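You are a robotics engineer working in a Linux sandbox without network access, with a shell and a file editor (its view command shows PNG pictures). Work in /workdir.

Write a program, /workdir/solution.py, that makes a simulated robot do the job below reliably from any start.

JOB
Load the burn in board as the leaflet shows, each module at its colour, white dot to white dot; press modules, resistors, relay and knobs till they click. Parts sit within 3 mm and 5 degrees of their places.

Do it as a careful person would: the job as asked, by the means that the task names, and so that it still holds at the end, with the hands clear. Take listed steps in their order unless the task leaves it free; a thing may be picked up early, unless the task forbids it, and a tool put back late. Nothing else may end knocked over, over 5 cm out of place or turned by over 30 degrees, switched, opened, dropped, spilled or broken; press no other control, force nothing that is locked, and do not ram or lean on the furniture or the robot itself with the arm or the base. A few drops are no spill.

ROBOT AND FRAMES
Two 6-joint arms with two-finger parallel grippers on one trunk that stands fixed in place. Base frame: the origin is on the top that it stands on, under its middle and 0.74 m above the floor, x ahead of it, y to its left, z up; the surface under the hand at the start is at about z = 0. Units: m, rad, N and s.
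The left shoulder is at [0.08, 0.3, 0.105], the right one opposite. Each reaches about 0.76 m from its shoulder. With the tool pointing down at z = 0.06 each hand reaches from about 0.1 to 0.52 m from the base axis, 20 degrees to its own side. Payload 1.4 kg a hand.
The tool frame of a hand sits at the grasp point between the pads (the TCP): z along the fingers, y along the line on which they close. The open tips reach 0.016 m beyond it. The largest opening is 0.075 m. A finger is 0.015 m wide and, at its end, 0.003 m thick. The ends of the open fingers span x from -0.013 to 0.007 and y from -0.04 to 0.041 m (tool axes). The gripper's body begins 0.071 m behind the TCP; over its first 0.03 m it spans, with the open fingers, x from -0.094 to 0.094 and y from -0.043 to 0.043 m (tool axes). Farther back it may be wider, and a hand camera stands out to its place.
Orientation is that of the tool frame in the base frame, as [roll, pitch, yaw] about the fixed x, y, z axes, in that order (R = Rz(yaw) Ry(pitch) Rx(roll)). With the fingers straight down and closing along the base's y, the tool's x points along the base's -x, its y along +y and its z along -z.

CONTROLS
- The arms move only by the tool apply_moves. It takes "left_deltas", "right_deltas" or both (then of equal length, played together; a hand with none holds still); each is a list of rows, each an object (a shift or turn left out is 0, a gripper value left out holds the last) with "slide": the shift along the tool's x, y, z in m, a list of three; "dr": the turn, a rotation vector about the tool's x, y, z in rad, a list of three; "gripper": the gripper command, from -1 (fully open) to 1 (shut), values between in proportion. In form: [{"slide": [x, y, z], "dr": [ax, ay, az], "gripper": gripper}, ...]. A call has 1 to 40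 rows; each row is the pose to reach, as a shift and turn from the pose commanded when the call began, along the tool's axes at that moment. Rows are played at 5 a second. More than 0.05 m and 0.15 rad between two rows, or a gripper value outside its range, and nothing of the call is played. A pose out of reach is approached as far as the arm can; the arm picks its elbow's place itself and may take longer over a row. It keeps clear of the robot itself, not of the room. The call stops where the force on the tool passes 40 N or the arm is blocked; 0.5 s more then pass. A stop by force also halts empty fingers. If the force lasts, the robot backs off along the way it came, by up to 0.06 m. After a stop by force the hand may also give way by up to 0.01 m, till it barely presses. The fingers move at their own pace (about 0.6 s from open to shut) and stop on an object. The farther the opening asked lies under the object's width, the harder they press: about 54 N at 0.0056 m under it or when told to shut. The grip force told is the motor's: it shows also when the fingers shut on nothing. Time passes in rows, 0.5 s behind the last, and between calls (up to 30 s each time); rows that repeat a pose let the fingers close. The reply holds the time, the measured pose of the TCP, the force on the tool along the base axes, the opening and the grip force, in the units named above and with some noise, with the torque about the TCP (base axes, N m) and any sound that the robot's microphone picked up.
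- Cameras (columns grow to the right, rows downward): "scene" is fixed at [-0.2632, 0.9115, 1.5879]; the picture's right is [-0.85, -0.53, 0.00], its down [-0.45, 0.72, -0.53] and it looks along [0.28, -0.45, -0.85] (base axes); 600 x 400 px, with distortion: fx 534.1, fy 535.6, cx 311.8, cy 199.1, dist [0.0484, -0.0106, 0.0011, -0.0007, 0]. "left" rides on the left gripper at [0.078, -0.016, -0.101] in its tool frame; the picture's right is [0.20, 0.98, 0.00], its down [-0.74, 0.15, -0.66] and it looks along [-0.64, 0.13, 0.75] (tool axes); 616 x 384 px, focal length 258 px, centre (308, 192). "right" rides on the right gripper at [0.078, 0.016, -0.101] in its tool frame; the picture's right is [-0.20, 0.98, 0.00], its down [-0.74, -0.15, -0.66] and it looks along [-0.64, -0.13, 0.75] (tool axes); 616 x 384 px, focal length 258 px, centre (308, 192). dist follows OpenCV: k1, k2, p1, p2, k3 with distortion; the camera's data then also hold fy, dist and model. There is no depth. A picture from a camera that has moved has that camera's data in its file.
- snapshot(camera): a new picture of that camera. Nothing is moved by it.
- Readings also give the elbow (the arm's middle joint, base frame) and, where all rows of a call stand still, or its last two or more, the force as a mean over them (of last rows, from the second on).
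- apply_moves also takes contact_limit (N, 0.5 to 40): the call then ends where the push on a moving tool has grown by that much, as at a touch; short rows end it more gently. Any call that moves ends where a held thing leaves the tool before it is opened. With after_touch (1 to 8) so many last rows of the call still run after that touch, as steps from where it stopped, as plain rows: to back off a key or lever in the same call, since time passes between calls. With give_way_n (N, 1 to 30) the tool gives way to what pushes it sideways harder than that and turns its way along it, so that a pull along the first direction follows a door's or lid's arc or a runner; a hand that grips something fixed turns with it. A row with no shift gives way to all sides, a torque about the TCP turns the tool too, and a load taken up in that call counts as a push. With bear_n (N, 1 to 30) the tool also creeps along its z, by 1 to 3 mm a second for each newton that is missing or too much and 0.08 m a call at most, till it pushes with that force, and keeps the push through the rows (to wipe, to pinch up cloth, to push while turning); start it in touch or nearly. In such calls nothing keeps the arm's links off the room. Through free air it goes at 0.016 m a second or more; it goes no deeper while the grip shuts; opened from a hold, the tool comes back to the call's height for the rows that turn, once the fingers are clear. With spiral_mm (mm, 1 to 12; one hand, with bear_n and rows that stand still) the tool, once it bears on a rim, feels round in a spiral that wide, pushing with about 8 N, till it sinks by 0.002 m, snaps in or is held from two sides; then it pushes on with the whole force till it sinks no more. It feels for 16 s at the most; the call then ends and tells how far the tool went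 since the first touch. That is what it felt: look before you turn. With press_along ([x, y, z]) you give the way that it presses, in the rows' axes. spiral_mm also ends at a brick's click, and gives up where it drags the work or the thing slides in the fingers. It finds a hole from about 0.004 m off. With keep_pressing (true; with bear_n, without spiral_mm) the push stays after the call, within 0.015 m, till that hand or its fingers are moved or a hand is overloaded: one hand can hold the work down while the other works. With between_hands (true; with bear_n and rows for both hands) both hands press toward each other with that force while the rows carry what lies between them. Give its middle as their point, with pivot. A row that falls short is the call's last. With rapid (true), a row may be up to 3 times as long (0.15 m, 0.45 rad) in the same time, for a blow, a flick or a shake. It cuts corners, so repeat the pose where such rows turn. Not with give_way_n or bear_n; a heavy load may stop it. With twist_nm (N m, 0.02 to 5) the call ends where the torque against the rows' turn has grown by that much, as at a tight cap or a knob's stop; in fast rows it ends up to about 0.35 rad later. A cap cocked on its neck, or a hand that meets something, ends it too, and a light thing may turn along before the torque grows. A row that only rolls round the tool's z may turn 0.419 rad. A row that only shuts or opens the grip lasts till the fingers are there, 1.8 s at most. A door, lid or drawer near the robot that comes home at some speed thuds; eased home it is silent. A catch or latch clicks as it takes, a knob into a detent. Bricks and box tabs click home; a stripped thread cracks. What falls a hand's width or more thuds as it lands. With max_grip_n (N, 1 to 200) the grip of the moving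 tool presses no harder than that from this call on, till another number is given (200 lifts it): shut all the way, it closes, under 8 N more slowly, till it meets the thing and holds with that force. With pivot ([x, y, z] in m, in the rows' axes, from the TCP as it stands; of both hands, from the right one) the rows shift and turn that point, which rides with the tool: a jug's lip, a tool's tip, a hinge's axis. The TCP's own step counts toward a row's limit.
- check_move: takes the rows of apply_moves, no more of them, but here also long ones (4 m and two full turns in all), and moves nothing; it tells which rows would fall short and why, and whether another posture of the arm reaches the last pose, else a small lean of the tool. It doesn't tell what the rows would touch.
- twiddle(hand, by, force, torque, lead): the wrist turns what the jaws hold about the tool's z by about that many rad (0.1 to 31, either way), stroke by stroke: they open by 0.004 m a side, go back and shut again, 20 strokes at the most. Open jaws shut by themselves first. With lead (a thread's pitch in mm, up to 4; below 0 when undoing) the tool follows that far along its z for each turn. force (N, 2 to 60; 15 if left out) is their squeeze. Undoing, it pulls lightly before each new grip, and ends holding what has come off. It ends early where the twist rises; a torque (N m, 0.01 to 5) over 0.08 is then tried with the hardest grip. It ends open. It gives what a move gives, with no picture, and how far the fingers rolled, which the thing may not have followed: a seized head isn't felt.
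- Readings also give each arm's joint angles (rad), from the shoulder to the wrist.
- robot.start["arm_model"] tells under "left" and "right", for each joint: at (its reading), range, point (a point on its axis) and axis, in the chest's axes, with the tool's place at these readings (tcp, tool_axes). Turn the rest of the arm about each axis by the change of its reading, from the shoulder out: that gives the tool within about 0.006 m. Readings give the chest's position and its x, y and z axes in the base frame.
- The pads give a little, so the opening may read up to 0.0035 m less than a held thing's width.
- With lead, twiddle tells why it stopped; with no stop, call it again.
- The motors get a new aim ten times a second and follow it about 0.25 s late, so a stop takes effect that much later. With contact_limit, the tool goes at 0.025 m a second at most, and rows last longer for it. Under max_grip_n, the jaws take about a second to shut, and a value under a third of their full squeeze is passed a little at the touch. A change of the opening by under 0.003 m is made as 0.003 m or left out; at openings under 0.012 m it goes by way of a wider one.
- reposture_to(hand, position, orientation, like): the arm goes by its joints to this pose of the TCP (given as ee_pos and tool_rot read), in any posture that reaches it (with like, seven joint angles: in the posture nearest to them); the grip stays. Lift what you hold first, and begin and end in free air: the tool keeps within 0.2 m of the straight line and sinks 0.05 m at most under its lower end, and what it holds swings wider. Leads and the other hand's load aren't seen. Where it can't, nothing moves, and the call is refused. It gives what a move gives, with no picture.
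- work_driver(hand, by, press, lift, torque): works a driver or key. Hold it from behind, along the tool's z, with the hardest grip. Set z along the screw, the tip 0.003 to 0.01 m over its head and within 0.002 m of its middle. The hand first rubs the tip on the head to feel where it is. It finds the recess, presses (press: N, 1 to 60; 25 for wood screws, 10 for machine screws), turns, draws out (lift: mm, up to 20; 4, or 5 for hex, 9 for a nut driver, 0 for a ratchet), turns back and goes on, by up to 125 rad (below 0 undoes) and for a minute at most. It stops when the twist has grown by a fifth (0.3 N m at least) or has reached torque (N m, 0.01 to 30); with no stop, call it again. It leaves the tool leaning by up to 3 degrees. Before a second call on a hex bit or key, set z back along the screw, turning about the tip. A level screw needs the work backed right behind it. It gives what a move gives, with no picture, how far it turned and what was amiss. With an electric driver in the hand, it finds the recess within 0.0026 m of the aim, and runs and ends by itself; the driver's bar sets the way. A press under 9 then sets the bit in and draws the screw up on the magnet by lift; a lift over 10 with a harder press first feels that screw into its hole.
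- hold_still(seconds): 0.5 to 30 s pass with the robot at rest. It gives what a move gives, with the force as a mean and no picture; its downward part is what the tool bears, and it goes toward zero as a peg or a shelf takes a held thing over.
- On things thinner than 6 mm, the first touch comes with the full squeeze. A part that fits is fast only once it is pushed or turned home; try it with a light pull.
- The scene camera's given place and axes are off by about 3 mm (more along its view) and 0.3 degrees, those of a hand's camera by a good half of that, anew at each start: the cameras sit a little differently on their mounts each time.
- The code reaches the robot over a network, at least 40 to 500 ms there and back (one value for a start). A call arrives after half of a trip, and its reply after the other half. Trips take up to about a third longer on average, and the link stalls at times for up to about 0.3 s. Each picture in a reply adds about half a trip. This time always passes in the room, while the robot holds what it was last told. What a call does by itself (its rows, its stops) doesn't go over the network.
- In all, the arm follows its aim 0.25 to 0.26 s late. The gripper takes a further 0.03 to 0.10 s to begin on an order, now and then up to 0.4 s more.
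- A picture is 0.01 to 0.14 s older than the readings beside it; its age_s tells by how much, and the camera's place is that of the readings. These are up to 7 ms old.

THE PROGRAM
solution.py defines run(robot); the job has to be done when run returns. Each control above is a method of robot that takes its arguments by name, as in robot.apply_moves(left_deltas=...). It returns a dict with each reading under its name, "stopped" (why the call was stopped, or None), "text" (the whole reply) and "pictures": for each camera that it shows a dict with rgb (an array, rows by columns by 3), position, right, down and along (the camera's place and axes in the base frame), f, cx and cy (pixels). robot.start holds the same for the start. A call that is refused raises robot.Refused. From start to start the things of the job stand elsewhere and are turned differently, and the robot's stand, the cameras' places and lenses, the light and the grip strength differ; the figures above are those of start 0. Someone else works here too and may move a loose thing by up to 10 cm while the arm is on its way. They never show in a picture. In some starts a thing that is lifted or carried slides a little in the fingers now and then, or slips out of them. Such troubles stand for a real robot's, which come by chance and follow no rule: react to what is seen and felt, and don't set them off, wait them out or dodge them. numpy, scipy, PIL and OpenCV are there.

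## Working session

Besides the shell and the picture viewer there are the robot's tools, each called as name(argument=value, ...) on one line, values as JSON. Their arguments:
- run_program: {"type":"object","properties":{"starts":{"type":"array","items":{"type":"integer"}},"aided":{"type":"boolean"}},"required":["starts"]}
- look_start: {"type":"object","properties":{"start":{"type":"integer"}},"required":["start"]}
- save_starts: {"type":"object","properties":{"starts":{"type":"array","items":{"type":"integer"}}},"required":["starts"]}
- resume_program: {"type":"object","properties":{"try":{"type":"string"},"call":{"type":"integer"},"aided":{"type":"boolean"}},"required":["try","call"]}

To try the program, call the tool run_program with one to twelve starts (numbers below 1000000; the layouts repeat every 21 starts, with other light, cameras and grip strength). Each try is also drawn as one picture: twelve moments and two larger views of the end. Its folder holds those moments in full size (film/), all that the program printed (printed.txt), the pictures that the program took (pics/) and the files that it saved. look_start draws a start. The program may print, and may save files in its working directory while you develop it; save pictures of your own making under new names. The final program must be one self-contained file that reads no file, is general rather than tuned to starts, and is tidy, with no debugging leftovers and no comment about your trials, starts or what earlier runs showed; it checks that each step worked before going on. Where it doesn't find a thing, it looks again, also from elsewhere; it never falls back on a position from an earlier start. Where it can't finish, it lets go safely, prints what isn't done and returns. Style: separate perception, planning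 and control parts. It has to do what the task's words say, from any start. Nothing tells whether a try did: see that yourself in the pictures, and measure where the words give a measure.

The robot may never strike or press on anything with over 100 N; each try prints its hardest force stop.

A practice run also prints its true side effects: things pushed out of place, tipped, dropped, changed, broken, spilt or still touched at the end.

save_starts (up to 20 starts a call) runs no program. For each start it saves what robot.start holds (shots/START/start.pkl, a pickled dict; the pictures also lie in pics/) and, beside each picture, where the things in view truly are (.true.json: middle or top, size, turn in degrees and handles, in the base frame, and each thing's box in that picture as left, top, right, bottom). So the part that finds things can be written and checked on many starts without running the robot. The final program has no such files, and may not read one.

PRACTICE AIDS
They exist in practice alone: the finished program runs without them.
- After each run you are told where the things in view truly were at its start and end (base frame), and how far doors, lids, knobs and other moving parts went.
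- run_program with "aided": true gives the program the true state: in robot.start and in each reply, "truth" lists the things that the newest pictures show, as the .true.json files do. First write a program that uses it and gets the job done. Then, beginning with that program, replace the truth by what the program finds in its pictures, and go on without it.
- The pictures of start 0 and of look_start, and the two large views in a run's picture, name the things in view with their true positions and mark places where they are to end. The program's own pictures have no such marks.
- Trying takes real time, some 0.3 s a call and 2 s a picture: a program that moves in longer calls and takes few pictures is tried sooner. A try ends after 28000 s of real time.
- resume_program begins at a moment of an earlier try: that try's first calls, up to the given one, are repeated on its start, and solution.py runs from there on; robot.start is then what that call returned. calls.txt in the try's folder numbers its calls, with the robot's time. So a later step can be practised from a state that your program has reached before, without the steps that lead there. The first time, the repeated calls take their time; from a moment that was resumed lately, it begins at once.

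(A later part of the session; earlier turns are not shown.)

```bash
cd /workdir && cat src/p7_grips.py src/p8_arm.py
```

```text
# ======================================================================================
# Planning: grips, and setting parts down to take them anew
# ======================================================================================

HOVER = 32 * MM
DEPTHS = np.arange(-10, 9.1, 1.5) * MM
# Room round a hand that takes or leaves a part, as for routes, each with the gap beside the part and a price.
GRADES = (((8, 1.5, 14, 3.5), 7 * MM, 0.0), ((4, 1.5, 10, 3), 5.5 * MM, 0.3), ((2, 1, 6, 2), 4 * MM, 1.0))
RELEASE_GAP = 3 * MM
LEAN = 10 * DEG


class Grips:
    """The ways to hold a kind of part: tool poses in its frame, one row a direction and one column a depth."""

    def __init__(self, kind):
        sink = kind is SINK
        axes = (1,) if sink or kind is KNOB else (0, 1) if kind in MODULES else (0, 1, 2)
        tilts = np.arange(-30, 31, 5) if sink else np.arange(0, 360, 5)
        offsets = mm(0, -30, 30, -60, 60) if sink else mm(0)
        frames, widths = [], []
        for axis, sign, tilt, offset in itertools.product(axes, (1, -1), tilts, offsets):
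            closing, ahead = sign * np.eye(3)[axis], -np.eye(3)[0 if axis == 2 else 2]
            frames.append(pose(np.c_[np.cross(closing, ahead), closing, ahead], (offset, 0, 0)) @ turn(1, tilt * DEG))
            widths.append(2 * kind.half[axis])
        self.kind, self.widths = kind, np.array(widths)
        self.poses = np.array(frames)[:, None] @ pose(None, np.outer(DEPTHS - FINGER_TIP, UP))
        pad = apply(self.poses, mm(*itertools.product(np.arange(-5, 6, 2), [0], np.arange(-13.5, 14, 1))))
        top = np.array([1, 1, 3.5 * MM if kind in MODULES else 1])
        cover = ((np.abs(pad) < kind.half) & (pad < top)).all(-1).sum(-1) * 2.0
        self.costs = np.where(cover >= 48, 30 / np.maximum(cover, 1), np.inf)
        self.costs += np.abs(np.array(frames)[:, :1, 3]) / (40 * MM)

    def off_the_floor(self, T, floor=0.0):
        """Which grips keep the hand above the part's lowest corner, and that much higher, when it lies at T."""
        up = T[2, :3]
        ends, rest = (points[ConvexHull(points).vertices] for points in hand_points("left", 40))
        rise, base = up @ self.poses[..., :3, :3], self.poses[..., :3, 3] @ up + np.abs(up) @ self.kind.half
        mirrored = rest * (1, -1, 1)
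        return ((base + (rise @ ends.T).min(-1) > floor + 1.7 * MM)
                & (base + (rise @ np.vstack([rest, mirrored]).T).min(-1) > 3.6 * MM))


grips_of = lru_cache(maxsize=None)(Grips)


@dataclass
class Transfer:
    """One arm takes a part that lies at source with a grip and brings it to target."""
    hand: str
    grip: np.ndarray
    width: float
    opening: float
    source: np.ndarray
    target: np.ndarray
    final: bool
    cost: float


def free_spots(terrain, count=14, least=30 * MM):
    """Level places on the bench with room round them, spread over where the arms reach well."""
    coarse = terrain.heights[::5, ::5]
    level = (cv2.morphologyEx(coarse, cv2.MORPH_GRADIENT, np.ones((3, 3))) < 0.5 * MM) & (coarse < MAT_TOP + MM)
    room = cv2.distanceTransform(level.astype(np.uint8), cv2.DIST_L2, 5) * 5 * MM
    points = np.concatenate([np.moveaxis(np.indices(coarse.shape), 0, -1) * 5 * MM + terrain.CORNER, coarse[..., None]], -1)
    reach = np.array([np.linalg.norm(points[..., :2] - ARM_BASE[hand][:2], axis=-1) for hand in HANDS])
    good = (room > least) & (points[..., 0] > 0.15) & (np.abs(points[..., 1]) < 0.42) & (np.abs(reach - 0.34) < 0.11).any(0)
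    points, worth = points[good], (np.minimum(room, 0.08) + 0.04 * (reach.max(0) < 0.45))[good]
    spots = []
    while len(spots) < count and len(worth) and worth.max() > 0:
        spots.append(points[worth.argmax()])
        worth = worth * ramp(np.linalg.norm(points - spots[-1], axis=1), 0.04, 0.12)
    return spots


def spare_places(ground, kind, faces):
    """Poses at the free spots in which a part lies clear of everything, one row for each of these ways up."""
    yaws = np.arange(0, 360, 30) * DEG
    spots = [resting(kind, faces, spot, spot[2], yaws) for spot in free_spots(ground)]
    places = np.reshape(spots, (len(spots), len(faces), len(yaws), 4, 4)).swapaxes(0, 1).reshape(len(faces), -1, 4, 4)
    outline = apply(places, part_points(kind))
    support = outline[..., 2].min(-1)
    flat = (ground.height(outline, 12).max(-1) < support + MM) & (ground.height(outline).min(-1) > support - MM)
    return places[:, flat.all(0)]


def same_side_up(T):
    return FACES_UP[[np.argmax(FACES_UP[:, 2, :3] @ T[2, :3])]]


class TransferPlanner:
    """Finds the cheapest chain of up to four transfers that brings a part to one of its goal poses.

    The places are the part's pose, the goals and poses at free spots. A table holds the price of each
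    grip of each arm at each place; the room round the hand is checked only for chains that look best.
    """

    def __init__(self, arms, terrains, kind, source, goals):
        self.arms, self.terrains, self.kind, self.grips = [arms[hand] for hand in HANDS], terrains, kind, grips_of(kind)
        self.sources = source @ (kind.same_use if kind is KNOB else np.eye(4)[None])
        self.places = np.concatenate([self.sources, goals])
        self.at_source, self.at_goal = np.arange(len(self.sources)), len(self.sources) + np.arange(len(goals))
        self.prices = np.concatenate([self.first_prices(self.sources), self.first_prices(goals, pressing=True)])
        self.leaning = self.tipped = np.zeros(0, int)
        self.gaps = {}

    def first_prices(self, places, pressing=False):
        """Prices by posture alone, for each place, arm, direction and depth."""
        grips, prices, cleared = self.grips, [], {}
        floor = self.kind.entry if pressing and self.kind not in (SINK, KNOB) else 0.0
        for T in places:
            key = tuple(T[2, :3].round(3))
            if key not in cleared:
                cleared[key] = grips.off_the_floor(T, floor) & np.isfinite(grips.costs)
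            prices.append(np.where(cleared[key], 0, np.inf))
        prices = np.array(prices, np.float32).reshape(-1, 1, *grips.costs.shape).repeat(2, axis=1)
        place, direction = np.nonzero(np.isfinite(prices[:, 0]).any(-1))
        tools = places[place] @ grips.poses[direction, len(DEPTHS) // 2]
        tilt = np.arccos(np.clip(-tools[:, 2, 2], -1, 1)) / DEG
        tilt_price = np.where(tilt < 42, np.square(tilt / 37) + 3 * ramp(tilt, 20, 42), np.inf) if pressing else np.square(tilt / 100)
        for k, arm in enumerate(self.arms):
            angles = arm.calibration.angles(tools)
            room = np.minimum(joint_room(angles), joint_room(arm.calibration.angles(shift(z=HOVER) @ tools)) + 0.02)
            clearance = body_room(arm.hand, angles)
            price = tilt_price + 0.4 * ramp(room, 0.2, 0.03) + ramp(clearance, 30 * MM, 0) + 0.8 * arm.calibration.dislike(angles)
            price += 0.02 * np.nan_to_num(np.abs(angles[:, 5])) + 0.15 * ramp(np.nan_to_num(effort(angles - arm.angles)), 0.2, 0.5)
            prices[place, k, direction] += np.where((room > 0.035) & (clearance > 5 * MM), price, np.inf)[:, None]
        return prices

    def add_spots(self):
        """Adds poses at the free spots; a part that is stood up may also be left leaning, to tip the rest itself."""
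        up = same_side_up(self.sources[0])[0, 2, :3]
        faces = [face for face in FACES_UP if face[2, 2] > 0.9 or face[2, :3] @ up > 0.9 or up[2] < -0.9]
        leaning = abs(up[2]) < 0.1
        if leaning:
            faces.append(from_vector(np.r_[0, 0, 0, np.cross(up, UP) * LEAN]))
        places = spare_places(self.terrains[None], self.kind, np.array(faces))
        count, first = places.shape[1], len(self.places)
        self.places = np.concatenate([self.places, *places])
        self.prices = np.concatenate([self.prices, self.first_prices(self.places[first:])])
        if leaning:
            self.leaning, self.tipped = np.arange(len(self.places) - count, len(self.places)), first + np.arange(count)

    def check(self, place, k, direction):
        """Adds the price of tight room to all depths of a grip; gives whether that was done before."""
        if (place, k, direction) in self.gaps:
            return True
        arm, width = self.arms[k], self.grips.widths[direction]
        tools = self.places[place] @ self.grips.poses[direction]
        angles = arm.calibration.angles(tools)
        extra, gaps = np.full(len(DEPTHS), np.inf), np.zeros(len(DEPTHS))
        for room, beside, price in GRADES:
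            open_ones = np.isfinite(self.prices[place, k, direction]) & np.isinf(extra)
            if place in self.at_goal:
                beside, room = RELEASE_GAP, (min(room[0], 4), *room[1:])
            if open_ones.any():
                outfit = Outfit(arm.calibration, min(width + 2 * beside, WIDEST))
                open_ones[open_ones] = outfit.clears(self.terrains[arm.hand], angles[open_ones], room, tools[open_ones])
                extra[open_ones], gaps[open_ones] = price, beside
        self.prices[place, k, direction] += extra
        self.gaps[place, k, direction] = gaps
        return False

    def cheapest(self):
        """The price of the best chain by the present table, and its transfers as (from, to, arm, direction, depth)."""
        prices = self.prices.reshape(len(self.places), -1)
        holding = 1 + np.tile(self.grips.costs.ravel(), 2).astype(np.float32)
        used = np.flatnonzero(np.isfinite(holding) & np.isfinite(prices).any(0))
        prices, holding = prices[:, used], holding[used]
        reached = np.full(len(self.places), np.inf, np.float32)
        reached[self.at_source] = 0
        best, steps = (np.inf, []), []
        for _ in range(4):
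            live = np.flatnonzero(np.isfinite(reached))
            if not len(live) or not len(used) or reached.min() + 1 > best[0]:
                break
            taking = reached[live, None] + prices[live]
            leaving = taking.min(0) + holding + prices
            reached, left_at = leaving.min(1), np.arange(len(leaving))
            better = reached[self.leaning] < reached[self.tipped] + 0.3
            left_at[self.tipped[better]] = self.leaning[better]
            reached = reached[left_at]
            reached[self.leaning] = np.inf
            steps.append((live[taking.argmin(0)], leaving.argmin(1), left_at))
            end = self.at_goal[reached[self.at_goal].argmin()]
            if reached[end] < best[0]:
                best = (reached[end], [])
                for origins, choices, left_at in steps[::-1]:
                    end = left_at[end]
                    grip = choices[end]
                    best[1].insert(0, (origins[grip], end, *np.unravel_index(used[grip], self.prices.shape[1:])))
                    end = origins[grip]
            reached[:self.at_goal[-1] + 1] = np.inf
        return best

    def solve(self):
        for _ in range(400):
            cost, chain_of = self.cheapest()
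            visits = [(place, k, direction) for a, b, k, direction, _ in chain_of for place in (a, b)]
            if all([self.check(*visit) for visit in visits]):
                return cost, chain_of
            for place, k, _ in visits:
                for direction in np.flatnonzero(np.isfinite(self.prices[place, k]).any(-1)):
                    self.check(place, k, direction)
        return np.inf, []

    def first_transfer(self):
        """The transfer to begin with, or None."""
        cost, chain_of = self.solve()
        if cost > 2.7:
            self.add_spots()
            cost, chain_of = self.solve()
        if not chain_of:
            return None
        start, end, k, direction, depth = chain_of[0]
        width = self.grips.widths[direction]
        own = inverse(self.sources[0]) @ self.places[start]
        self.chain = chain_of  # DEV
        return Transfer(HANDS[k], own @ self.grips.poses[direction, depth], width,
                        min(width + 2 * self.gaps[start, k, direction][depth], WIDEST), self.sources[0],
                        self.places[end] @ inverse(own), len(chain_of) == 1, cost)


def pressing_pose(arms, terrains, point):
    """The hand and the tool pose with which shut fingertips press best on a point, or None twice."""
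    tilts, ways, rolls = np.meshgrid(np.arange(0, 36, 5), np.arange(0, 360, 30), np.arange(0, 360, 30))
    tilts, ways, rolls = (angles.ravel() * DEG for angles in (tilts, ways, rolls))
    tools = pose(None, point) @ turn(2, ways) @ turn(1, tilts) @ turn(2, rolls) @ DOWN @ shift(z=-14.4 * MM)
    prices = []
    for hand in HANDS:
        angles = arms[hand].calibration.angles(tools)
        good = Outfit(arms[hand].calibration, 0.0).clears(terrains[hand], angles, ROOMY, tools)
        good &= joint_room(arms[hand].calibration.angles(shift(z=HOVER) @ tools)) > 0.03
        prices.append(np.where(good, tilts + 0.3 * ramp(joint_room(angles), 0.2, 0) + 0.02 * np.abs(angles[:, 5]), np.inf))
    k, best = np.unravel_index(np.argmin(prices), np.shape(prices))
    return (HANDS[k], tools[best]) if np.isfinite(prices[k][best]) else (None, None)


# ======================================================================================
# Control: one arm
# ======================================================================================

PRESS_FORCES = (12, 18, 24, 29, 34)
SOUNDS = {"snap": 1, "click": 1, "pop": -1}


class Trouble(Exception):
    """A step did not go as planned."""


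def read_pose(reply, hand):
    return pose(Rotation.from_euler("xyz", reply[hand + "_tool_rot"]).as_matrix(), reply[hand + "_ee_pos"])


class Arm:
    """Moves one arm through its joints, making up for their friction and their softness."""

    STIFFNESS = np.array([80.0, 80, 80, 10, 10, 10])
    JERK = np.array([2.0, 3, 3, 2.5, 2.5, 2.5]) * 1e-3
    BACKLASH = 3e-3

    def __init__(self, robot, hand):
        self.robot, self.hand = robot, hand
        self.calibration = Calibration(hand)
        self.friction = np.array([6.5, 17, 16, 12.5, 13, 10.5]) * 1e-3
        self.sag = np.array([0, -2, -3, 0, 0, 0]) * 1e-3
        self.angles = joint_angles(hand, read_pose(robot.start, hand))
        self.sense = np.zeros(6)
        self.command, self.astray = None, True
        self.mounts = []
        self.mount, self.gain = CAMERA_MOUNT[hand], np.ones(3)
        self.clicks = 0
        self.read(robot.start)

    @property
    def tool(self):
        return self.calibration.tool(self.angles, self.sense)

    def read(self, reply, by_way_of=()):
        self.reading = read_pose(reply, self.hand)
        for angles in [*by_way_of, joint_angles(self.hand, self.reading)]:
            self.sense = np.clip(self.sense + (angles - self.angles) / self.BACKLASH, -1, 1)
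            self.angles = angles
        self.opening = reply[self.hand + "_opening"]
        self.force = np.array(reply.get(self.hand + "_mean force", reply[self.hand + "_ft_force"]))
        self.clicks += sum(SOUNDS.get(word, 0) for word in re.findall(r"\w+", str(reply.get("heard"))))

    def snapshot(self):
        """A picture from the hand's camera."""
        picture = self.robot.snapshot(camera=self.hand)["pictures"][self.hand]
        told = camera_pose(picture)
        self.mounts.append(to_vector(inverse(self.reading @ CAMERA_MOUNT[self.hand]) @ told))
        given = CAMERA_MOUNT[self.hand] @ from_vector(np.median(self.mounts, axis=0))
        return HandView(picture, self, joint_angles(self.hand, told @ inverse(given)))

    def take_command(self):
        """Sets the commanded pose to the present one, so that it is known."""
        reading = chain(self.hand, np.clip(self.angles, JOINT_LOW + 0.02, JOINT_HIGH - 0.02))[0]
        self.command, self.astray = joint_angles(self.hand, reading), False
        try:
            self.read(self.robot.reposture_to(hand=self.hand, position=reading[:3, 3].tolist(),
                                              orientation=Rotation.from_matrix(reading[:3, :3]).as_euler("xyz").tolist()))
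        except self.robot.Refused:
            self.astray = True

    def send(self, commands, opening=None, by_way_of=()):
        """Plays a row for each set of commanded joint angles."""
        commands = np.clip(commands, JOINT_LOW + 0.003, JOINT_HIGH - 0.003)
        for first in range(0, len(commands), 40):
            batch = commands[first:first + 40]
            moves = to_vector(inverse(chain(self.hand, self.command)[0]) @ chain(self.hand, batch)[0])
            rows = [{"slide": move[:3].tolist(), "dr": move[3:].tolist()} for move in moves]
            if opening is not None:
                rows[0]["gripper"] = float(np.clip(1 - 2 * opening / WIDEST, -1, 1))
            try:
                reply = self.robot.apply_moves(**{self.hand + "_deltas": rows})
            except self.robot.Refused as refusal:
                raise Trouble(f"a move of the {self.hand} arm was refused: {refusal}")
            short = " ".join(str(value) for name, value in reply.items() if "out of reach" in name)
            if reply["stopped"] or short:
                self.read(reply)
                self.command, self.astray = self.angles.copy(), "now the measured one" not in str(reply["stopped"])
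                self.calibration.shunned += [batch[min(int(row), len(batch)) - 1] for row in re.findall(r"row (\d+)", short)[:1]]
                raise Trouble(f"the {self.hand} arm fell short: {reply['stopped'] or short}")
            self.read(reply, by_way_of if first + 40 >= len(commands) else ())
            self.command = batch[-1]

    def lead(self, direction):
        """How far the command has to run ahead of the joints for them to turn this way."""
        return self.sag + self.friction * direction

    def follow(self, path, pace=1.0, opening=None, rest=1):
        """Goes along closely spaced joint angles and eases to a stop; a pace of 1 is the fastest."""
        directions, direction = [], np.zeros(6)
        for step in np.diff(path, axis=0):
            share = np.abs(step) / max(np.abs(step).max(), 1e-9)
            direction = np.where(share > 0, np.sign(step) * np.minimum(share * 40, 1), direction)
            directions.append(direction)
        commands = path[1:] + self.lead(np.array(directions))
        commands = np.vstack([self.command, path[0] + self.lead(0.7 * directions[0]), commands])
        tools = chain(self.hand, commands)[0]
        distance, angle = gap(tools[:-1], tools[1:])
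        planned = chain(self.hand, path)[0]
        travel, swing = gap(planned[:-1], planned[1:])
        slow = np.r_[0, np.maximum(travel / 0.04, swing / 0.12)] / pace
        rows = np.r_[0, np.cumsum(np.maximum(np.maximum(distance / 0.044, angle / 0.135), slow) + 1e-9)]
        braking = min(1.0, rows[-1] / 2)
        count = int(np.ceil(rows[-1] + braking))
        times = np.arange(1, count + 1) * (rows[-1] + braking) / count
        late = np.maximum(times - (rows[-1] - braking), 0)
        marks = times - late ** 2 / (4 * braking)
        commands = np.array([np.interp(marks, rows, joint) for joint in commands.T]).T
        self.send(np.vstack([commands, commands[[-1] * rest]]), opening, path[1:-1])

    def glide(self, target, pace=0.4, opening=None):
        """Moves the tool straight to a pose."""
        path = tool_line(self.calibration, self.tool, target)
        if joint_room(path).min() < 0:
            raise Trouble(f"the {self.hand} arm cannot reach there")
        backlash = -self.calibration.terms[2] * np.clip((path[-1] - path[0]) / self.BACKLASH, -1, 1)
        self.follow(path + np.linspace(self.angles - path[0], backlash, len(path)), pace, opening, rest=2)

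    def set_fingers(self, opening):
        self.send(np.tile(self.command, (3, 1)), opening)

    def strain(self, point, force):
        """The extra command with which the arm pushes straight down at a point."""
        return point_jacobian(self.hand, self.angles, point) @ -UP * force / self.STIFFNESS

    def ease_to(self, command):
        distance, angle = gap(*chain(self.hand, np.array([self.command, command]))[0])
        rows = 2 + int(max(distance / 0.025, angle / 0.08))
        self.send(np.vstack([np.linspace(self.command, command, rows + 1)[1:], command, command]))

    def press(self, point, rest):
        """Pushes down at a point, harder and harder until something clicks, and eases back to the command rest."""
        clicks = self.clicks
        try:
            for force in PRESS_FORCES:
                if self.clicks == clicks:
                    self.ease_to(rest + self.strain(point, force))
            self.ease_to(rest)
        except Trouble:
            if self.astray:
                raise

    def rise(self, height):
        """Lifts the tool straight up, as far as the joints allow."""
        for lift in height * np.array([1, 0.6, 0.3]):
            if joint_room(tool_line(self.calibration, self.tool, shift(z=lift) @ self.tool)).min() > 0:
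                return self.glide(shift(z=lift) @ self.tool, 0.3)

    def nudge(self, change):
        """Turns some joints a little and leaves the others without strain."""
        direction = np.sign(change)
        change = change - self.calibration.terms[2] * (direction - self.sense) * np.abs(direction)
        ahead = (self.command - self.angles - self.sag) * direction
        lead = self.sag + direction * np.maximum(self.friction, ahead)
        self.send(np.tile(self.angles + change + lead, (2, 1)))

    def settle(self, target, points, tolerance, tries=6, upward=0.5):
        """Steers until points that ride with the tool are within tolerance of where the target puts them.

        Every joint that turns jerks a little, so each step uses only those that are worth it.
        """
        weights = np.array([1, 1, upward])
        for _ in range(tries):
            tool = self.tool
            now = apply(tool, points)
            miss = (apply(target, points) - now) * weights
            twist = to_vector(target @ inverse(tool))[3:] * 0.02
            if np.linalg.norm(miss, axis=1).max() < tolerance:
                return True
            J = (point_jacobian(self.hand, self.angles, now) * weights).swapaxes(1, 2).reshape(-1, 6)
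            J = np.vstack([J / len(points) ** 0.5, chain(self.hand, self.angles)[2].T * 0.02])
            wanted = np.r_[miss.ravel() / len(points) ** 0.5, twist]
            options = []
            for used in itertools.product((0, 1), repeat=6):
                change = np.linalg.solve((J * used).T @ (J * used) + np.eye(6) * 1e-4, (J * used).T @ wanted)
                left = np.square(wanted - J @ change).sum() + np.square(J * used * self.JERK).sum()
                options.append((left, change))
            self.nudge(min(options[1:], key=lambda option: option[0])[1])
        return False
```

```bash
cd /workdir && cat src/p9_job.py
```

```text
# ======================================================================================
# Control: the job
# ======================================================================================

PARK = {hand: np.array([0.35 * SIDE[hand], -0.65, 2.15, 1.35, 0, 0]) for hand in HANDS}
OTHER = dict(zip(HANDS, HANDS[::-1]))
SEEK = np.vstack([[(0, 0)] * 2, circle(0, 0, 1, 6)[[0, 3, 1, 4, 2, 5]], circle(0, 0, 1.8, 6)[:, ::-1]]) * MM
FINGERTIPS = mm((0, -15, 14), (0, 15, 14))
MOST_STEPS, MOST_TROUBLES = 18, 7


class Rover:
    """Moves the arms about the bench, one at a time, and looks round with them."""

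    def __init__(self, robot):
        self.arms = {hand: Arm(robot, hand) for hand in HANDS}
        self.scene = Scene(self.arms)
        self.lookouts = {hand: Lookouts(hand, HandView(robot.start["pictures"][hand], arm, arm.angles))
                         for hand, arm in self.arms.items()}
        self.seats, self.lost = [], {}

    def terrains(self, without=None):
        """The bench alone, and for each hand the bench with the other arm parked."""
        ground = Terrain()
        for shape, T in self.scene.things(without):
            ground.add(shape, T)
        if not self.scene.surveyed:
            ground.add(unseen_shape(self.scene.slack), self.scene.bench)
        return {None: ground, **{hand: Terrain(ground).add(arm_shape(other, PARK[other]), np.eye(4)) for hand, other in OTHER.items()}}

    def travel(self, arm, goal, terrain, opening=None, load=()):
        outfit = Outfit(arm.calibration, max(arm.opening, opening or 0), np.reshape(load, (-1, 3)))
        path = plan_route(terrain, outfit, arm.angles, goal)
        if path is None:
            raise Trouble(f"no clear way for the {arm.hand} arm")
        arm.follow(path, 0.8 if len(load) else 1.0, opening, rest=2)

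    def get_clear(self, arm):
        """Makes an arm ready to travel after a move has been cut short."""
        if arm.tool[2, 3] < 0.075:
            arm.rise(25 * MM)
        if arm.astray:
            arm.take_command()

    def park(self, hand):
        arm = self.arms[hand]
        if effort(arm.angles - PARK[hand]) > 0.1:
            self.travel(arm, PARK[hand], self.terrains()[hand])

    def use(self, hand):
        self.park(OTHER[hand])
        return self.arms[hand]

    def look(self, arm):
        view = arm.snapshot()
        view.others = {OTHER[arm.hand]: self.arms[OTHER[arm.hand]].angles}
        return view

    def look_from(self, arm, worth):
        """Takes a picture from the lookout that is worth the most and can be reached; gives its number too."""
        angles, terrain, outfit = self.lookouts[arm.hand].angles, self.terrains()[arm.hand], Outfit(arm.calibration)
        worth = np.where(outfit.clears(terrain, angles, FREE), worth, 0)
        order = np.argsort(0.04 * effort(angles - arm.angles) - worth / max(worth.max(), 1e-9))
        for k in order[worth[order] > 0][:12]:
            path = None if arm.calibration.dislike(angles[k]) else plan_route(terrain, outfit, arm.angles, angles[k])
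            if path is not None:
                self.use(arm.hand)
                try:
                    arm.follow(path, opening=WIDEST, rest=2)
                    return self.look(arm), k
                except Trouble:
                    arm.calibration.shunned.append(angles[k])
                    self.get_clear(arm)
        return None, None

    def study_board(self, arm, wanted=4):
        """Looks at the board from several sides, which also tells how the arm and its camera truly stand."""
        scene, lookouts = self.scene, self.lookouts[arm.hand]
        views, fits, fresh = [], [], np.ones(len(lookouts.angles))
        for _ in range(wanted + 6):
            board = planar(0.33, 0, -np.pi / 2) if scene.board is None else scene.board
            points = apply(board, BOARD.patches["green"][::12, :3])
            view, k = self.look_from(arm, np.minimum(lookouts.detail(arm.calibration, points), 1.0).sum(1) * fresh)
            if view is None:
                break
            fresh *= 1 - np.exp(-np.square((lookouts.angles - lookouts.angles[k]) * (1, 1, 1, 1, 1.5, 0.7)).sum(1))
            views.append(view)
            arm.gain, arm.mount = colour_balance(views), fit_mount(views)
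            for seen in views:
                seen.renew()
            fit = None if scene.board is None else search_board(view, BOARD, inverse(view.camera) @ board, 4 if len(fits) < 2 else 2)
            if fit is None or fit.quality < 0.62 or fit.count < 300:
                fit = find_board(view, BOARD)
            if fit is not None:
                fits.append((view, fit))
                scene.board = calibrate({hand: self.arms[hand].calibration for hand in HANDS},
                                        [sighting(*pair) for pair in scene.board_views + fits],
                                        view.camera @ fit.pose if scene.board is None else board)
                scene.bench, scene.slack = shift(*scene.board[:2, 3]), 0.0
            if len(fits) == wanted:
                break
        if len(fits) < 2:
            raise Trouble(f"the {arm.hand} camera does not find the board")
        scene.board_views += fits
        return views

    def sweep(self, arm, points, weights, views, most):
        """Adds pictures until these points of the bench show about as well as this arm can show them."""
        detail = np.minimum(self.lookouts[arm.hand].detail(arm.calibration, points), 0.8)
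        for _ in range(most):
            top = TopView(self.scene, views)
            seen = np.max([top.detail(view, points) for view in views] + [np.zeros(len(points))], axis=0)
            worth = np.maximum(detail - seen, 0) ** 2 @ weights
            view, k = self.look_from(arm, worth * (worth > 0.004 * weights.sum()))
            if view is None:
                break
            views.append(view)
            detail[np.square(self.lookouts[arm.hand].angles - view.angles).sum(1) < 0.1] = 0

    def bench_points(self):
        points = bench_grid(0.025).reshape(-1, 3)
        x, y, _ = (points - self.scene.bench[:3, 3]).T
        return points[(np.abs(y) < 0.48) & (points[:, 0] > 0.04) & (x < 0.35) & ((x < 0.22) | (np.abs(y) > 0.15))]

    def survey(self):
        """Finds the board, its seats, the leaflet, the mat and the parts."""
        scene, views = self.scene, []
        for arm in self.arms.values():
            arm.take_command()
            arm.follow(joint_line(arm.angles, PARK[arm.hand]))
        for arm in self.arms.values():
            views += self.study_board(arm)
            points = self.bench_points()
            self.sweep(arm, points, np.where(points[:, 1] * SIDE[arm.hand] > -0.05, 1, 0.05), views, 7)
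        for view in views:
            view.place()
        top = TopView(scene, views)
        scene.leaflet = top.best_match(LEAFLET, np.arange(-12, 13) * DEG, 0.3)
        scene.mat = top.best_match(MAT, np.arange(-90, 90, 2) * DEG, 0.3)
        if scene.leaflet is None:
            raise Trouble("the leaflet's stand is not found")
        self.seats = board_seats(scene.board_views)
        self.collect(views)
        scene.surveyed = True
        self.lost = {kind: None for kind in KINDS if self.count(kind) < kind.count}
        self.find_lost()

    def count(self, kind):
        return sum(part.kind is kind for part in self.scene.parts)

    def collect(self, views):
        """Adds the missing parts that these pictures show."""
        scene, top = self.scene, TopView(self.scene, views)
        for kind in KINDS:
            missing = kind.count - self.count(kind)
            for part in find_parts(scene, top, kind)[:missing] if missing else []:
                if part.merit > 0.8:
                    part.pose = laid_down(scene, kind, part.pose)
                    scene.parts.append(part)
                    if kind.lettering is not None:
                        for view in top.best_views(part.pose[:3, 3] + mm((0, 0, 20), (15, 0, 5), (-15, 0, 5)), 5):
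                            refit_loose(scene, view, part)

    def search(self, kind, near=None):
        """Looks for a missing part: round where it was last, then all over the bench."""
        known, points, views = self.count(kind), self.bench_points(), []
        areas = [np.ones(len(points))] * 2
        if near is not None:
            areas.insert(0, 1.0 * (np.linalg.norm((points - near)[:, :2], axis=1) < 0.14))
        for weights in areas:
            for hand in sorted(HANDS, key=lambda hand: -SIDE[hand] * (weights @ points[:, 1])):
                self.sweep(self.arms[hand], points, weights * np.where(points[:, 1] * SIDE[hand] > -0.1, 1, 0.1), views,
                           2 if weights.min() == 0 else 6)
                if views:
                    self.collect(views)
                if self.count(kind) > known:
                    return

    def read_print(self, part):
        """Looks at the faces of a part on which its print may be, until it has been read."""
        for _ in range(3):
            faces = part.pose @ part.likely_ways() @ part.kind.lettering.frame
            if len(faces) == 1 or (faces[:, 2, 2] < -0.5).all():
                return
            worths = {hand: np.max([np.minimum(self.lookouts[hand].detail(arm.calibration, face[None, :3, 3], face[:3, 2])[:, 0], 1.3)
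                                    for face in faces[faces[:, 2, 2] > -0.5]], axis=0) for hand, arm in self.arms.items()}
            hand = max(HANDS, key=lambda hand: np.sort(worths[hand])[-10])
            view, _ = self.look_from(self.arms[hand], worths[hand] * (effort(self.lookouts[hand].angles - self.arms[hand].angles) > 0.3))
            if view is None or not is_sure(refit_loose(self.scene, view, part)):
                return

    def relocate(self, view, part):
        """Finds a part anew in a close picture; gives its pose as this arm sees it."""
        scene = self.scene
        fit = refit_loose(scene, view, part)
        if merit(fit) < 1.3:
            fit = max(fit, refit_loose(scene, view, part, 7 * MM), key=merit)
        if merit(fit) < 1.0 and part.kind is not SINK:
            point = part.pose[:3, 3]
            blockers = scene.blockers(view, part.pose, part.kind.half.max() * 2, scene.things(part))
            other = fit_lying(view, part.kind, point, scene.support(point), blockers)
            if merit(other) > merit(fit) + 0.15:
                fit, part.votes = other, print_votes(view, part.kind, other.pose, blockers)
        if is_sure(fit):
            seen = view.camera @ fit.pose
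            part.pose = laid_down(scene, part.kind, seen)
            return seen
        self.forget(part, part.pose[:3, 3])
        scene.phantoms.append((part.kind, part.pose[:3, 3]))
        self.collect([view])
        raise Trouble(f"the {part.kind.name} is not where it was")

    def forget(self, part, near):
        self.scene.parts.remove(part)
        self.lost[part.kind] = near

    def find_lost(self):
        """Looks for the parts that have gone missing, since they could be in the way."""
        while self.lost:
            kind, near = self.lost.popitem()
            if self.count(kind) < kind.count:
                self.search(kind, near)


class Job(Rover):
    """Brings the parts to their seats."""

    def __init__(self, robot):
        super().__init__(robot)
        self.in_work = self.holding = self.aim = None
        self.upset = False

    def choose(self, seat):
        """The loose parts that fit a seat, the handiest first."""
        parts = [part for part in self.scene.parts if part.kind is seat.kind and not part.seated]
        parts.sort(key=lambda part: -part.pose[1, 3])
        rank = sum(peer.kind is seat.kind and peer.part is None and peer.pose[0, 3] < seat.pose[0, 3] for peer in self.seats)
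        return sorted(parts, key=lambda part: (part is not self.in_work, abs(parts.index(part) - rank)))

    def plan(self, part, seat, away_from=None):
        """The first transfer that brings a part to a seat or, with no seat, away from a point."""
        terrains = self.terrains(part)
        if seat is None:
            goals = spare_places(terrains[None], part.kind, same_side_up(part.pose))[0]
            goals = goals[np.linalg.norm(goals[:, :3, 3] - away_from, axis=1) > 0.13]
        else:
            goals = part.goals(self.scene.board @ seat.pose)
        return TransferPlanner(self.arms, terrains, part.kind, part.pose, goals).first_transfer() if len(goals) else None

    def advance(self, seat):
        """Brings a part one transfer nearer to a seat, or clears a neighbour that is in its way."""
        if not self.choose(seat):
            self.search(seat.kind)
        for part in self.choose(seat):
            if part.kind.lettering is not None:
                self.read_print(part)
            if self.move(part, seat):
                return
        for blocked in self.choose(seat):
            point = blocked.pose[:3, 3]
            others = [other for other in self.scene.parts if other is not blocked and not other.seated]
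            for other in sorted(others, key=lambda other: distance_to(other, point)):
                if distance_to(other, point) < 0.09 and self.move(other, None, point):
                    return
        raise Trouble(f"no {seat.kind.name} is found within reach")

    def move(self, part, seat, away_from=None):
        """Makes one transfer with a part; gives whether there was one to make."""
        transfer = self.plan(part, seat, away_from)
        if transfer is None:
            return False
        self.in_work = part
        for _ in range(5):
            arm, seen, reading = self.look_closely(part, transfer)
            distance, angle = gap(part.pose, transfer.source)
            if distance > 4 * MM or angle > 0.06 or np.argmax(part.votes) != reading:
                transfer = self.plan(part, seat, away_from)
                if transfer is None:
                    raise Trouble(f"the {part.kind.name} cannot be reached")
            distance, angle = gap(arm.tool, shift(z=HOVER) @ seen @ transfer.grip)
            if transfer.hand == arm.hand and distance < 12 * MM and angle < 0.2:
                break
        else:
            raise Trouble(f"the hand does not get over the {part.kind.name}")
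        self.pick(arm, part, seen, transfer)
        if transfer.final and seat is not None:
            self.insert(arm, part, seat, transfer)
        else:
            self.set_down(arm, part, transfer)
        return True

    def approach(self, arm, tool, height, terrain, opening=None, load=()):
        """Travels to this height above a tool pose."""
        self.aim = arm, arm.calibration.angles(tool)
        self.travel(arm, arm.calibration.angles(shift(z=height) @ tool), terrain, opening, load)

    def look_closely(self, part, transfer):
        """Looks at a part from just above its grip; gives the arm, the part's pose for it and the earlier reading of its print."""
        arm, reading = self.use(transfer.hand), np.argmax(part.votes)
        self.approach(arm, part.pose @ transfer.grip, HOVER, self.terrains()[arm.hand], transfer.opening)
        return arm, self.relocate(self.look(arm), part), reading

    def pick(self, arm, part, seen, transfer):
        """Goes down round a part, closes on it and lifts it."""
        goal = seen @ transfer.grip
        top = part.pose[2, 3] + np.abs(part.pose[2, :3]) @ part.kind.half
        above = shift(z=np.clip(top + 5 * MM - apply(goal, FINGERTIPS)[:, 2].min(), 0, HOVER)) @ goal
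        arm.glide(above, opening=transfer.opening)
        arm.settle(above, FINGERTIPS, 1.5 * MM, 3)
        arm.glide(goal, 0.15)
        arm.settle(goal, FINGERTIPS, 1.0 * MM, 3, upward=1.3)
        arm.set_fingers(0.0)
        if not -4.5 * MM < arm.opening - transfer.width < 2.5 * MM:
            arm.set_fingers(transfer.opening)
            raise Trouble(f"the fingers did not close on the {part.kind.name}")
        self.holding = arm, part, transfer
        arm.glide(shift(z=HOVER) @ goal, 0.3)

    def carry(self, arm, part, transfer, height):
        """Carries the held part to this height above its target."""
        self.approach(arm, transfer.target @ transfer.grip, height, self.terrains(part)[arm.hand],
                      load=apply(inverse(transfer.grip), part_points(part.kind)))

    def has_room(self, arm, part, tool):
        """Whether the hand, with the part in it, can take this pose."""
        outfit = Outfit(arm.calibration, arm.opening + 2 * RELEASE_GAP)
        return outfit.clears(self.terrains(part)[arm.hand], arm.calibration.angles(tool[None]), GRAZING, tool[None])[0]

    def set_down(self, arm, part, transfer):
        """Leaves the held part at a free spot."""
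        self.carry(arm, part, transfer, HOVER)
        view, held = self.look(arm), inverse(transfer.grip)
        fit = fit_held(view, part.kind, held)
        held = view.mount @ fit.pose if is_sure(fit) else held
        goal = transfer.target @ inverse(held)
        if not self.has_room(arm, part, goal):
            goal = transfer.target @ transfer.grip
        points = part_points(part.kind)
        lowest = min(apply(goal @ held, points)[:, 2].min(), apply(goal, hand_points(arm.hand, 20)[0])[:, 2].min() - 1.5 * MM)
        goal = shift(z=apply(transfer.target, points)[:, 2].min() - lowest - MM) @ goal
        arm.glide(goal, 0.15)
        arm.set_fingers(min(transfer.width + 12 * MM, WIDEST))
        part.pose, self.holding = laid_down(self.scene, part.kind, levelled(arm.tool @ held)), None
        arm.rise(HOVER)

    def sight(self, arm, part, held):
        """The held part's pose in the tool's frame and the board's pose, as one picture shows them."""
        for _ in range(3):
            view = self.look(arm)
            fit = fit_held(view, part.kind, held)
            board = fit_loaded_board(self.scene, view, moved_planes(part.kind.shape.planes, fit.pose))
            if is_sure(fit) and board_is_sure(board):
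                part.votes = part.votes + print_votes(view, part.kind, fit.pose)
                return view.mount @ fit.pose, view.camera @ board.pose
            arm.rise(10 * MM)
        raise Trouble(f"the {part.kind.name} in the fingers and the board do not both show")

    def line_up(self, arm, part, held, in_board, foot):
        """Steers the held part by sight to just above a pose on the board; gives its pose in the hand and the board's."""
        reading = np.argmax(part.votes)
        for _ in range(4):
            held, board = self.sight(arm, part, held)
            if np.argmax(part.votes) != reading:
                raise Trouble(f"the {part.kind.name} is the wrong way round")
            if not self.has_room(arm, part, shift(z=0.5 * MM) @ self.scene.board @ in_board @ inverse(held)):
                raise Trouble(f"the {part.kind.name} has slid too far in the fingers")
            gate, points = shift(z=part.kind.entry + 2.5 * MM) @ board @ in_board @ inverse(held), apply(held, foot)
            far = np.linalg.norm(apply(arm.tool, points) - apply(gate, points), axis=1).max()
            if far > 2 * MM:
                arm.glide(gate, 0.2)
            arm.settle(gate, points, 0.6 * MM)
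            if far < 4 * MM:
                break
        return held, board

    def insert(self, arm, part, seat, transfer):
        """Lowers the held part into its seat, trying beside the aim if it catches, presses it home and lets go."""
        kind, clicks = part.kind, arm.clicks
        held, in_board = inverse(transfer.grip), inverse(self.scene.board) @ transfer.target
        foot = apply(inverse(in_board) @ seat.pose, np.c_[rectangle(0, 0, *2 * kind.half[:2]), [-kind.half[2]] * 4])
        self.carry(arm, part, transfer, kind.entry + 14 * MM)
        for aside in SEEK * (0.9 if kind is KNOB else 1.2):
            held, board = self.line_up(arm, part, held, shift(*aside) @ in_board, foot)
            place = board @ shift(*aside) @ in_board
            goal = place @ inverse(held)
            if kind.entry > 8 * MM:
                arm.glide(shift(z=kind.entry - 8 * MM) @ goal, 0.08)
            arm.glide(goal, 0.08)
            rest = arm.command
            arm.ease_to(rest + arm.strain(place[:3, 3], 5))
            standing = (apply(arm.tool @ held, foot) - apply(place, foot))[:, 2].mean()
            if standing < 0.5 * kind.entry or arm.clicks > clicks:
                break
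            arm.ease_to(rest)
            arm.glide(shift(z=kind.entry + 2.5 * MM) @ goal, 0.15)
        else:
            raise Trouble(f"the {kind.name} does not go in")
        if kind is SINK or arm.clicks > clicks:
            arm.ease_to(rest)
        else:
            arm.press(place[:3, 3], rest)
        arm.set_fingers(transfer.width + 2 * RELEASE_GAP)
        part.pose, self.holding = transfer.target, None
        if arm.clicks > clicks:
            part.seated, seat.part = True, part
        arm.rise(HOVER)
        self.confirm(arm, part, seat, arm.clicks > clicks)

    def confirm(self, arm, part, seat, clicked):
        """Takes a part as home if it has clicked or, for a heat sink, if it is seen lying on its posts."""
        home = clicked
        if not clicked:
            view, place = self.look(arm), part.pose
            board = fit_loaded_board(self.scene, view, moved_planes(part.kind.shape.planes, inverse(view.camera) @ place))
            fit = fit_seated(self.scene, view, part, board.pose)
            seen = self.scene.board @ inverse(board.pose) @ fit.pose
            off = np.abs(apply(seen, part_points(part.kind)) - apply(place, part_points(part.kind))).max(0)
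            if is_sure(fit) and off[:2].max() < 2 * MM:
                home = off[2] < 2.5 * MM if part.kind is SINK else self.tap(part, off[2])
            if is_sure(fit) and not home:
                part.pose = seen
        part.seated, seat.part = home, part if home else None
        if not home:
            raise Trouble(f"the {part.kind.name} is not home")

    def tap(self, part, raised):
        """Presses a part that stands in its seat with the shut fingertips; gives whether it clicked."""
        top = part.pose[:3, 3] + (np.abs(part.pose[2, :3]) @ part.kind.half) * UP
        hand, tool = pressing_pose(self.arms, self.terrains(part), top)
        if hand is None:
            return False
        arm = self.use(hand)
        self.approach(arm, tool, raised + 15 * MM, self.terrains()[hand], 0.0)
        view = self.look(arm)
        board = fit_loaded_board(self.scene, view, moved_planes(part.kind.shape.planes, inverse(view.camera) @ part.pose))
        if not board_is_sure(board):
            return False
        goal, clicks = view.camera @ board.pose @ inverse(self.scene.board) @ tool, arm.clicks
        arm.glide(shift(z=raised + 3 * MM) @ goal, 0.2)
        arm.settle(shift(z=raised + 3 * MM) @ goal, mm((0, 0, 14)), MM)
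        arm.glide(goal, 0.08)
        arm.press(top, arm.command)
        arm.rise(HOVER)
        return arm.clicks > clicks

    def put_aside(self, arm, part, transfer):
        """Sets the held part down at the nearest free spot, the way up that it lay."""
        terrains = self.terrains(part)
        places = spare_places(terrains[None], part.kind, same_side_up(transfer.source))[0]
        tools = places @ transfer.grip
        angles = arm.calibration.angles(tools)
        good = Outfit(arm.calibration, transfer.width + 12 * MM).clears(terrains[arm.hand], angles, TIGHT, tools)
        good &= joint_room(arm.calibration.angles(shift(z=HOVER) @ tools)) > 0.03
        prices = effort(angles[good] - arm.angles) + 3 * arm.calibration.dislike(angles[good])
        self.set_down(arm, part, replace(transfer, target=places[good][prices.argmin()] if good.any() else transfer.source))

    def recover(self):
        """Gets the hands free and clear again after a step has gone wrong."""
        if self.aim is not None:
            arm, angles = self.aim
            arm.calibration.shunned.append(angles)
        self.aim = None
        if self.holding:
            arm, part, transfer = self.holding
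            if arm.opening < transfer.width - 7 * MM:
                self.holding = None
                self.forget(part, arm.tool[:3, 3])
        for arm in self.arms.values():
            self.get_clear(arm)
        if self.holding:
            self.put_aside(*self.holding)
        self.find_lost()

    def fill(self, seat):
        """Works on a seat until its part is home or too much has gone wrong."""
        troubles = 0
        for _ in range(MOST_STEPS):
            if seat.part is not None or troubles == MOST_TROUBLES:
                break
            try:
                if self.upset:
                    self.recover()
                self.upset, self.aim = False, None
                self.advance(seat)
            except Trouble as trouble:
                print(f"{seat.name}: {trouble}")
                self.upset, troubles = True, troubles + 1

    def let_go(self):
        """Puts down what is still held and parks both arms."""
        for _ in range(MOST_TROUBLES):
            try:
                self.lost.clear()
                if self.upset:
                    self.recover()
                for hand in sorted(HANDS, key=lambda hand: -effort(self.arms[hand].angles - PARK[hand])):
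                    self.park(hand)
                return
            except Trouble:
                self.upset = True
        print("not done: the arms are not parked")

    def load(self):
        """Fills the seats in the leaflet's order."""
        try:
            self.survey()
        except Trouble as trouble:
            print(f"not done: nothing is loaded, since {trouble}")
        for seat in self.seats:
            self.fill(seat)
        self.let_go()
        missing = [seat.name for seat in self.seats if seat.part is None]
        if missing:
            print("not done:", ", ".join(missing))


def run(robot):
    Job(robot).load()
```

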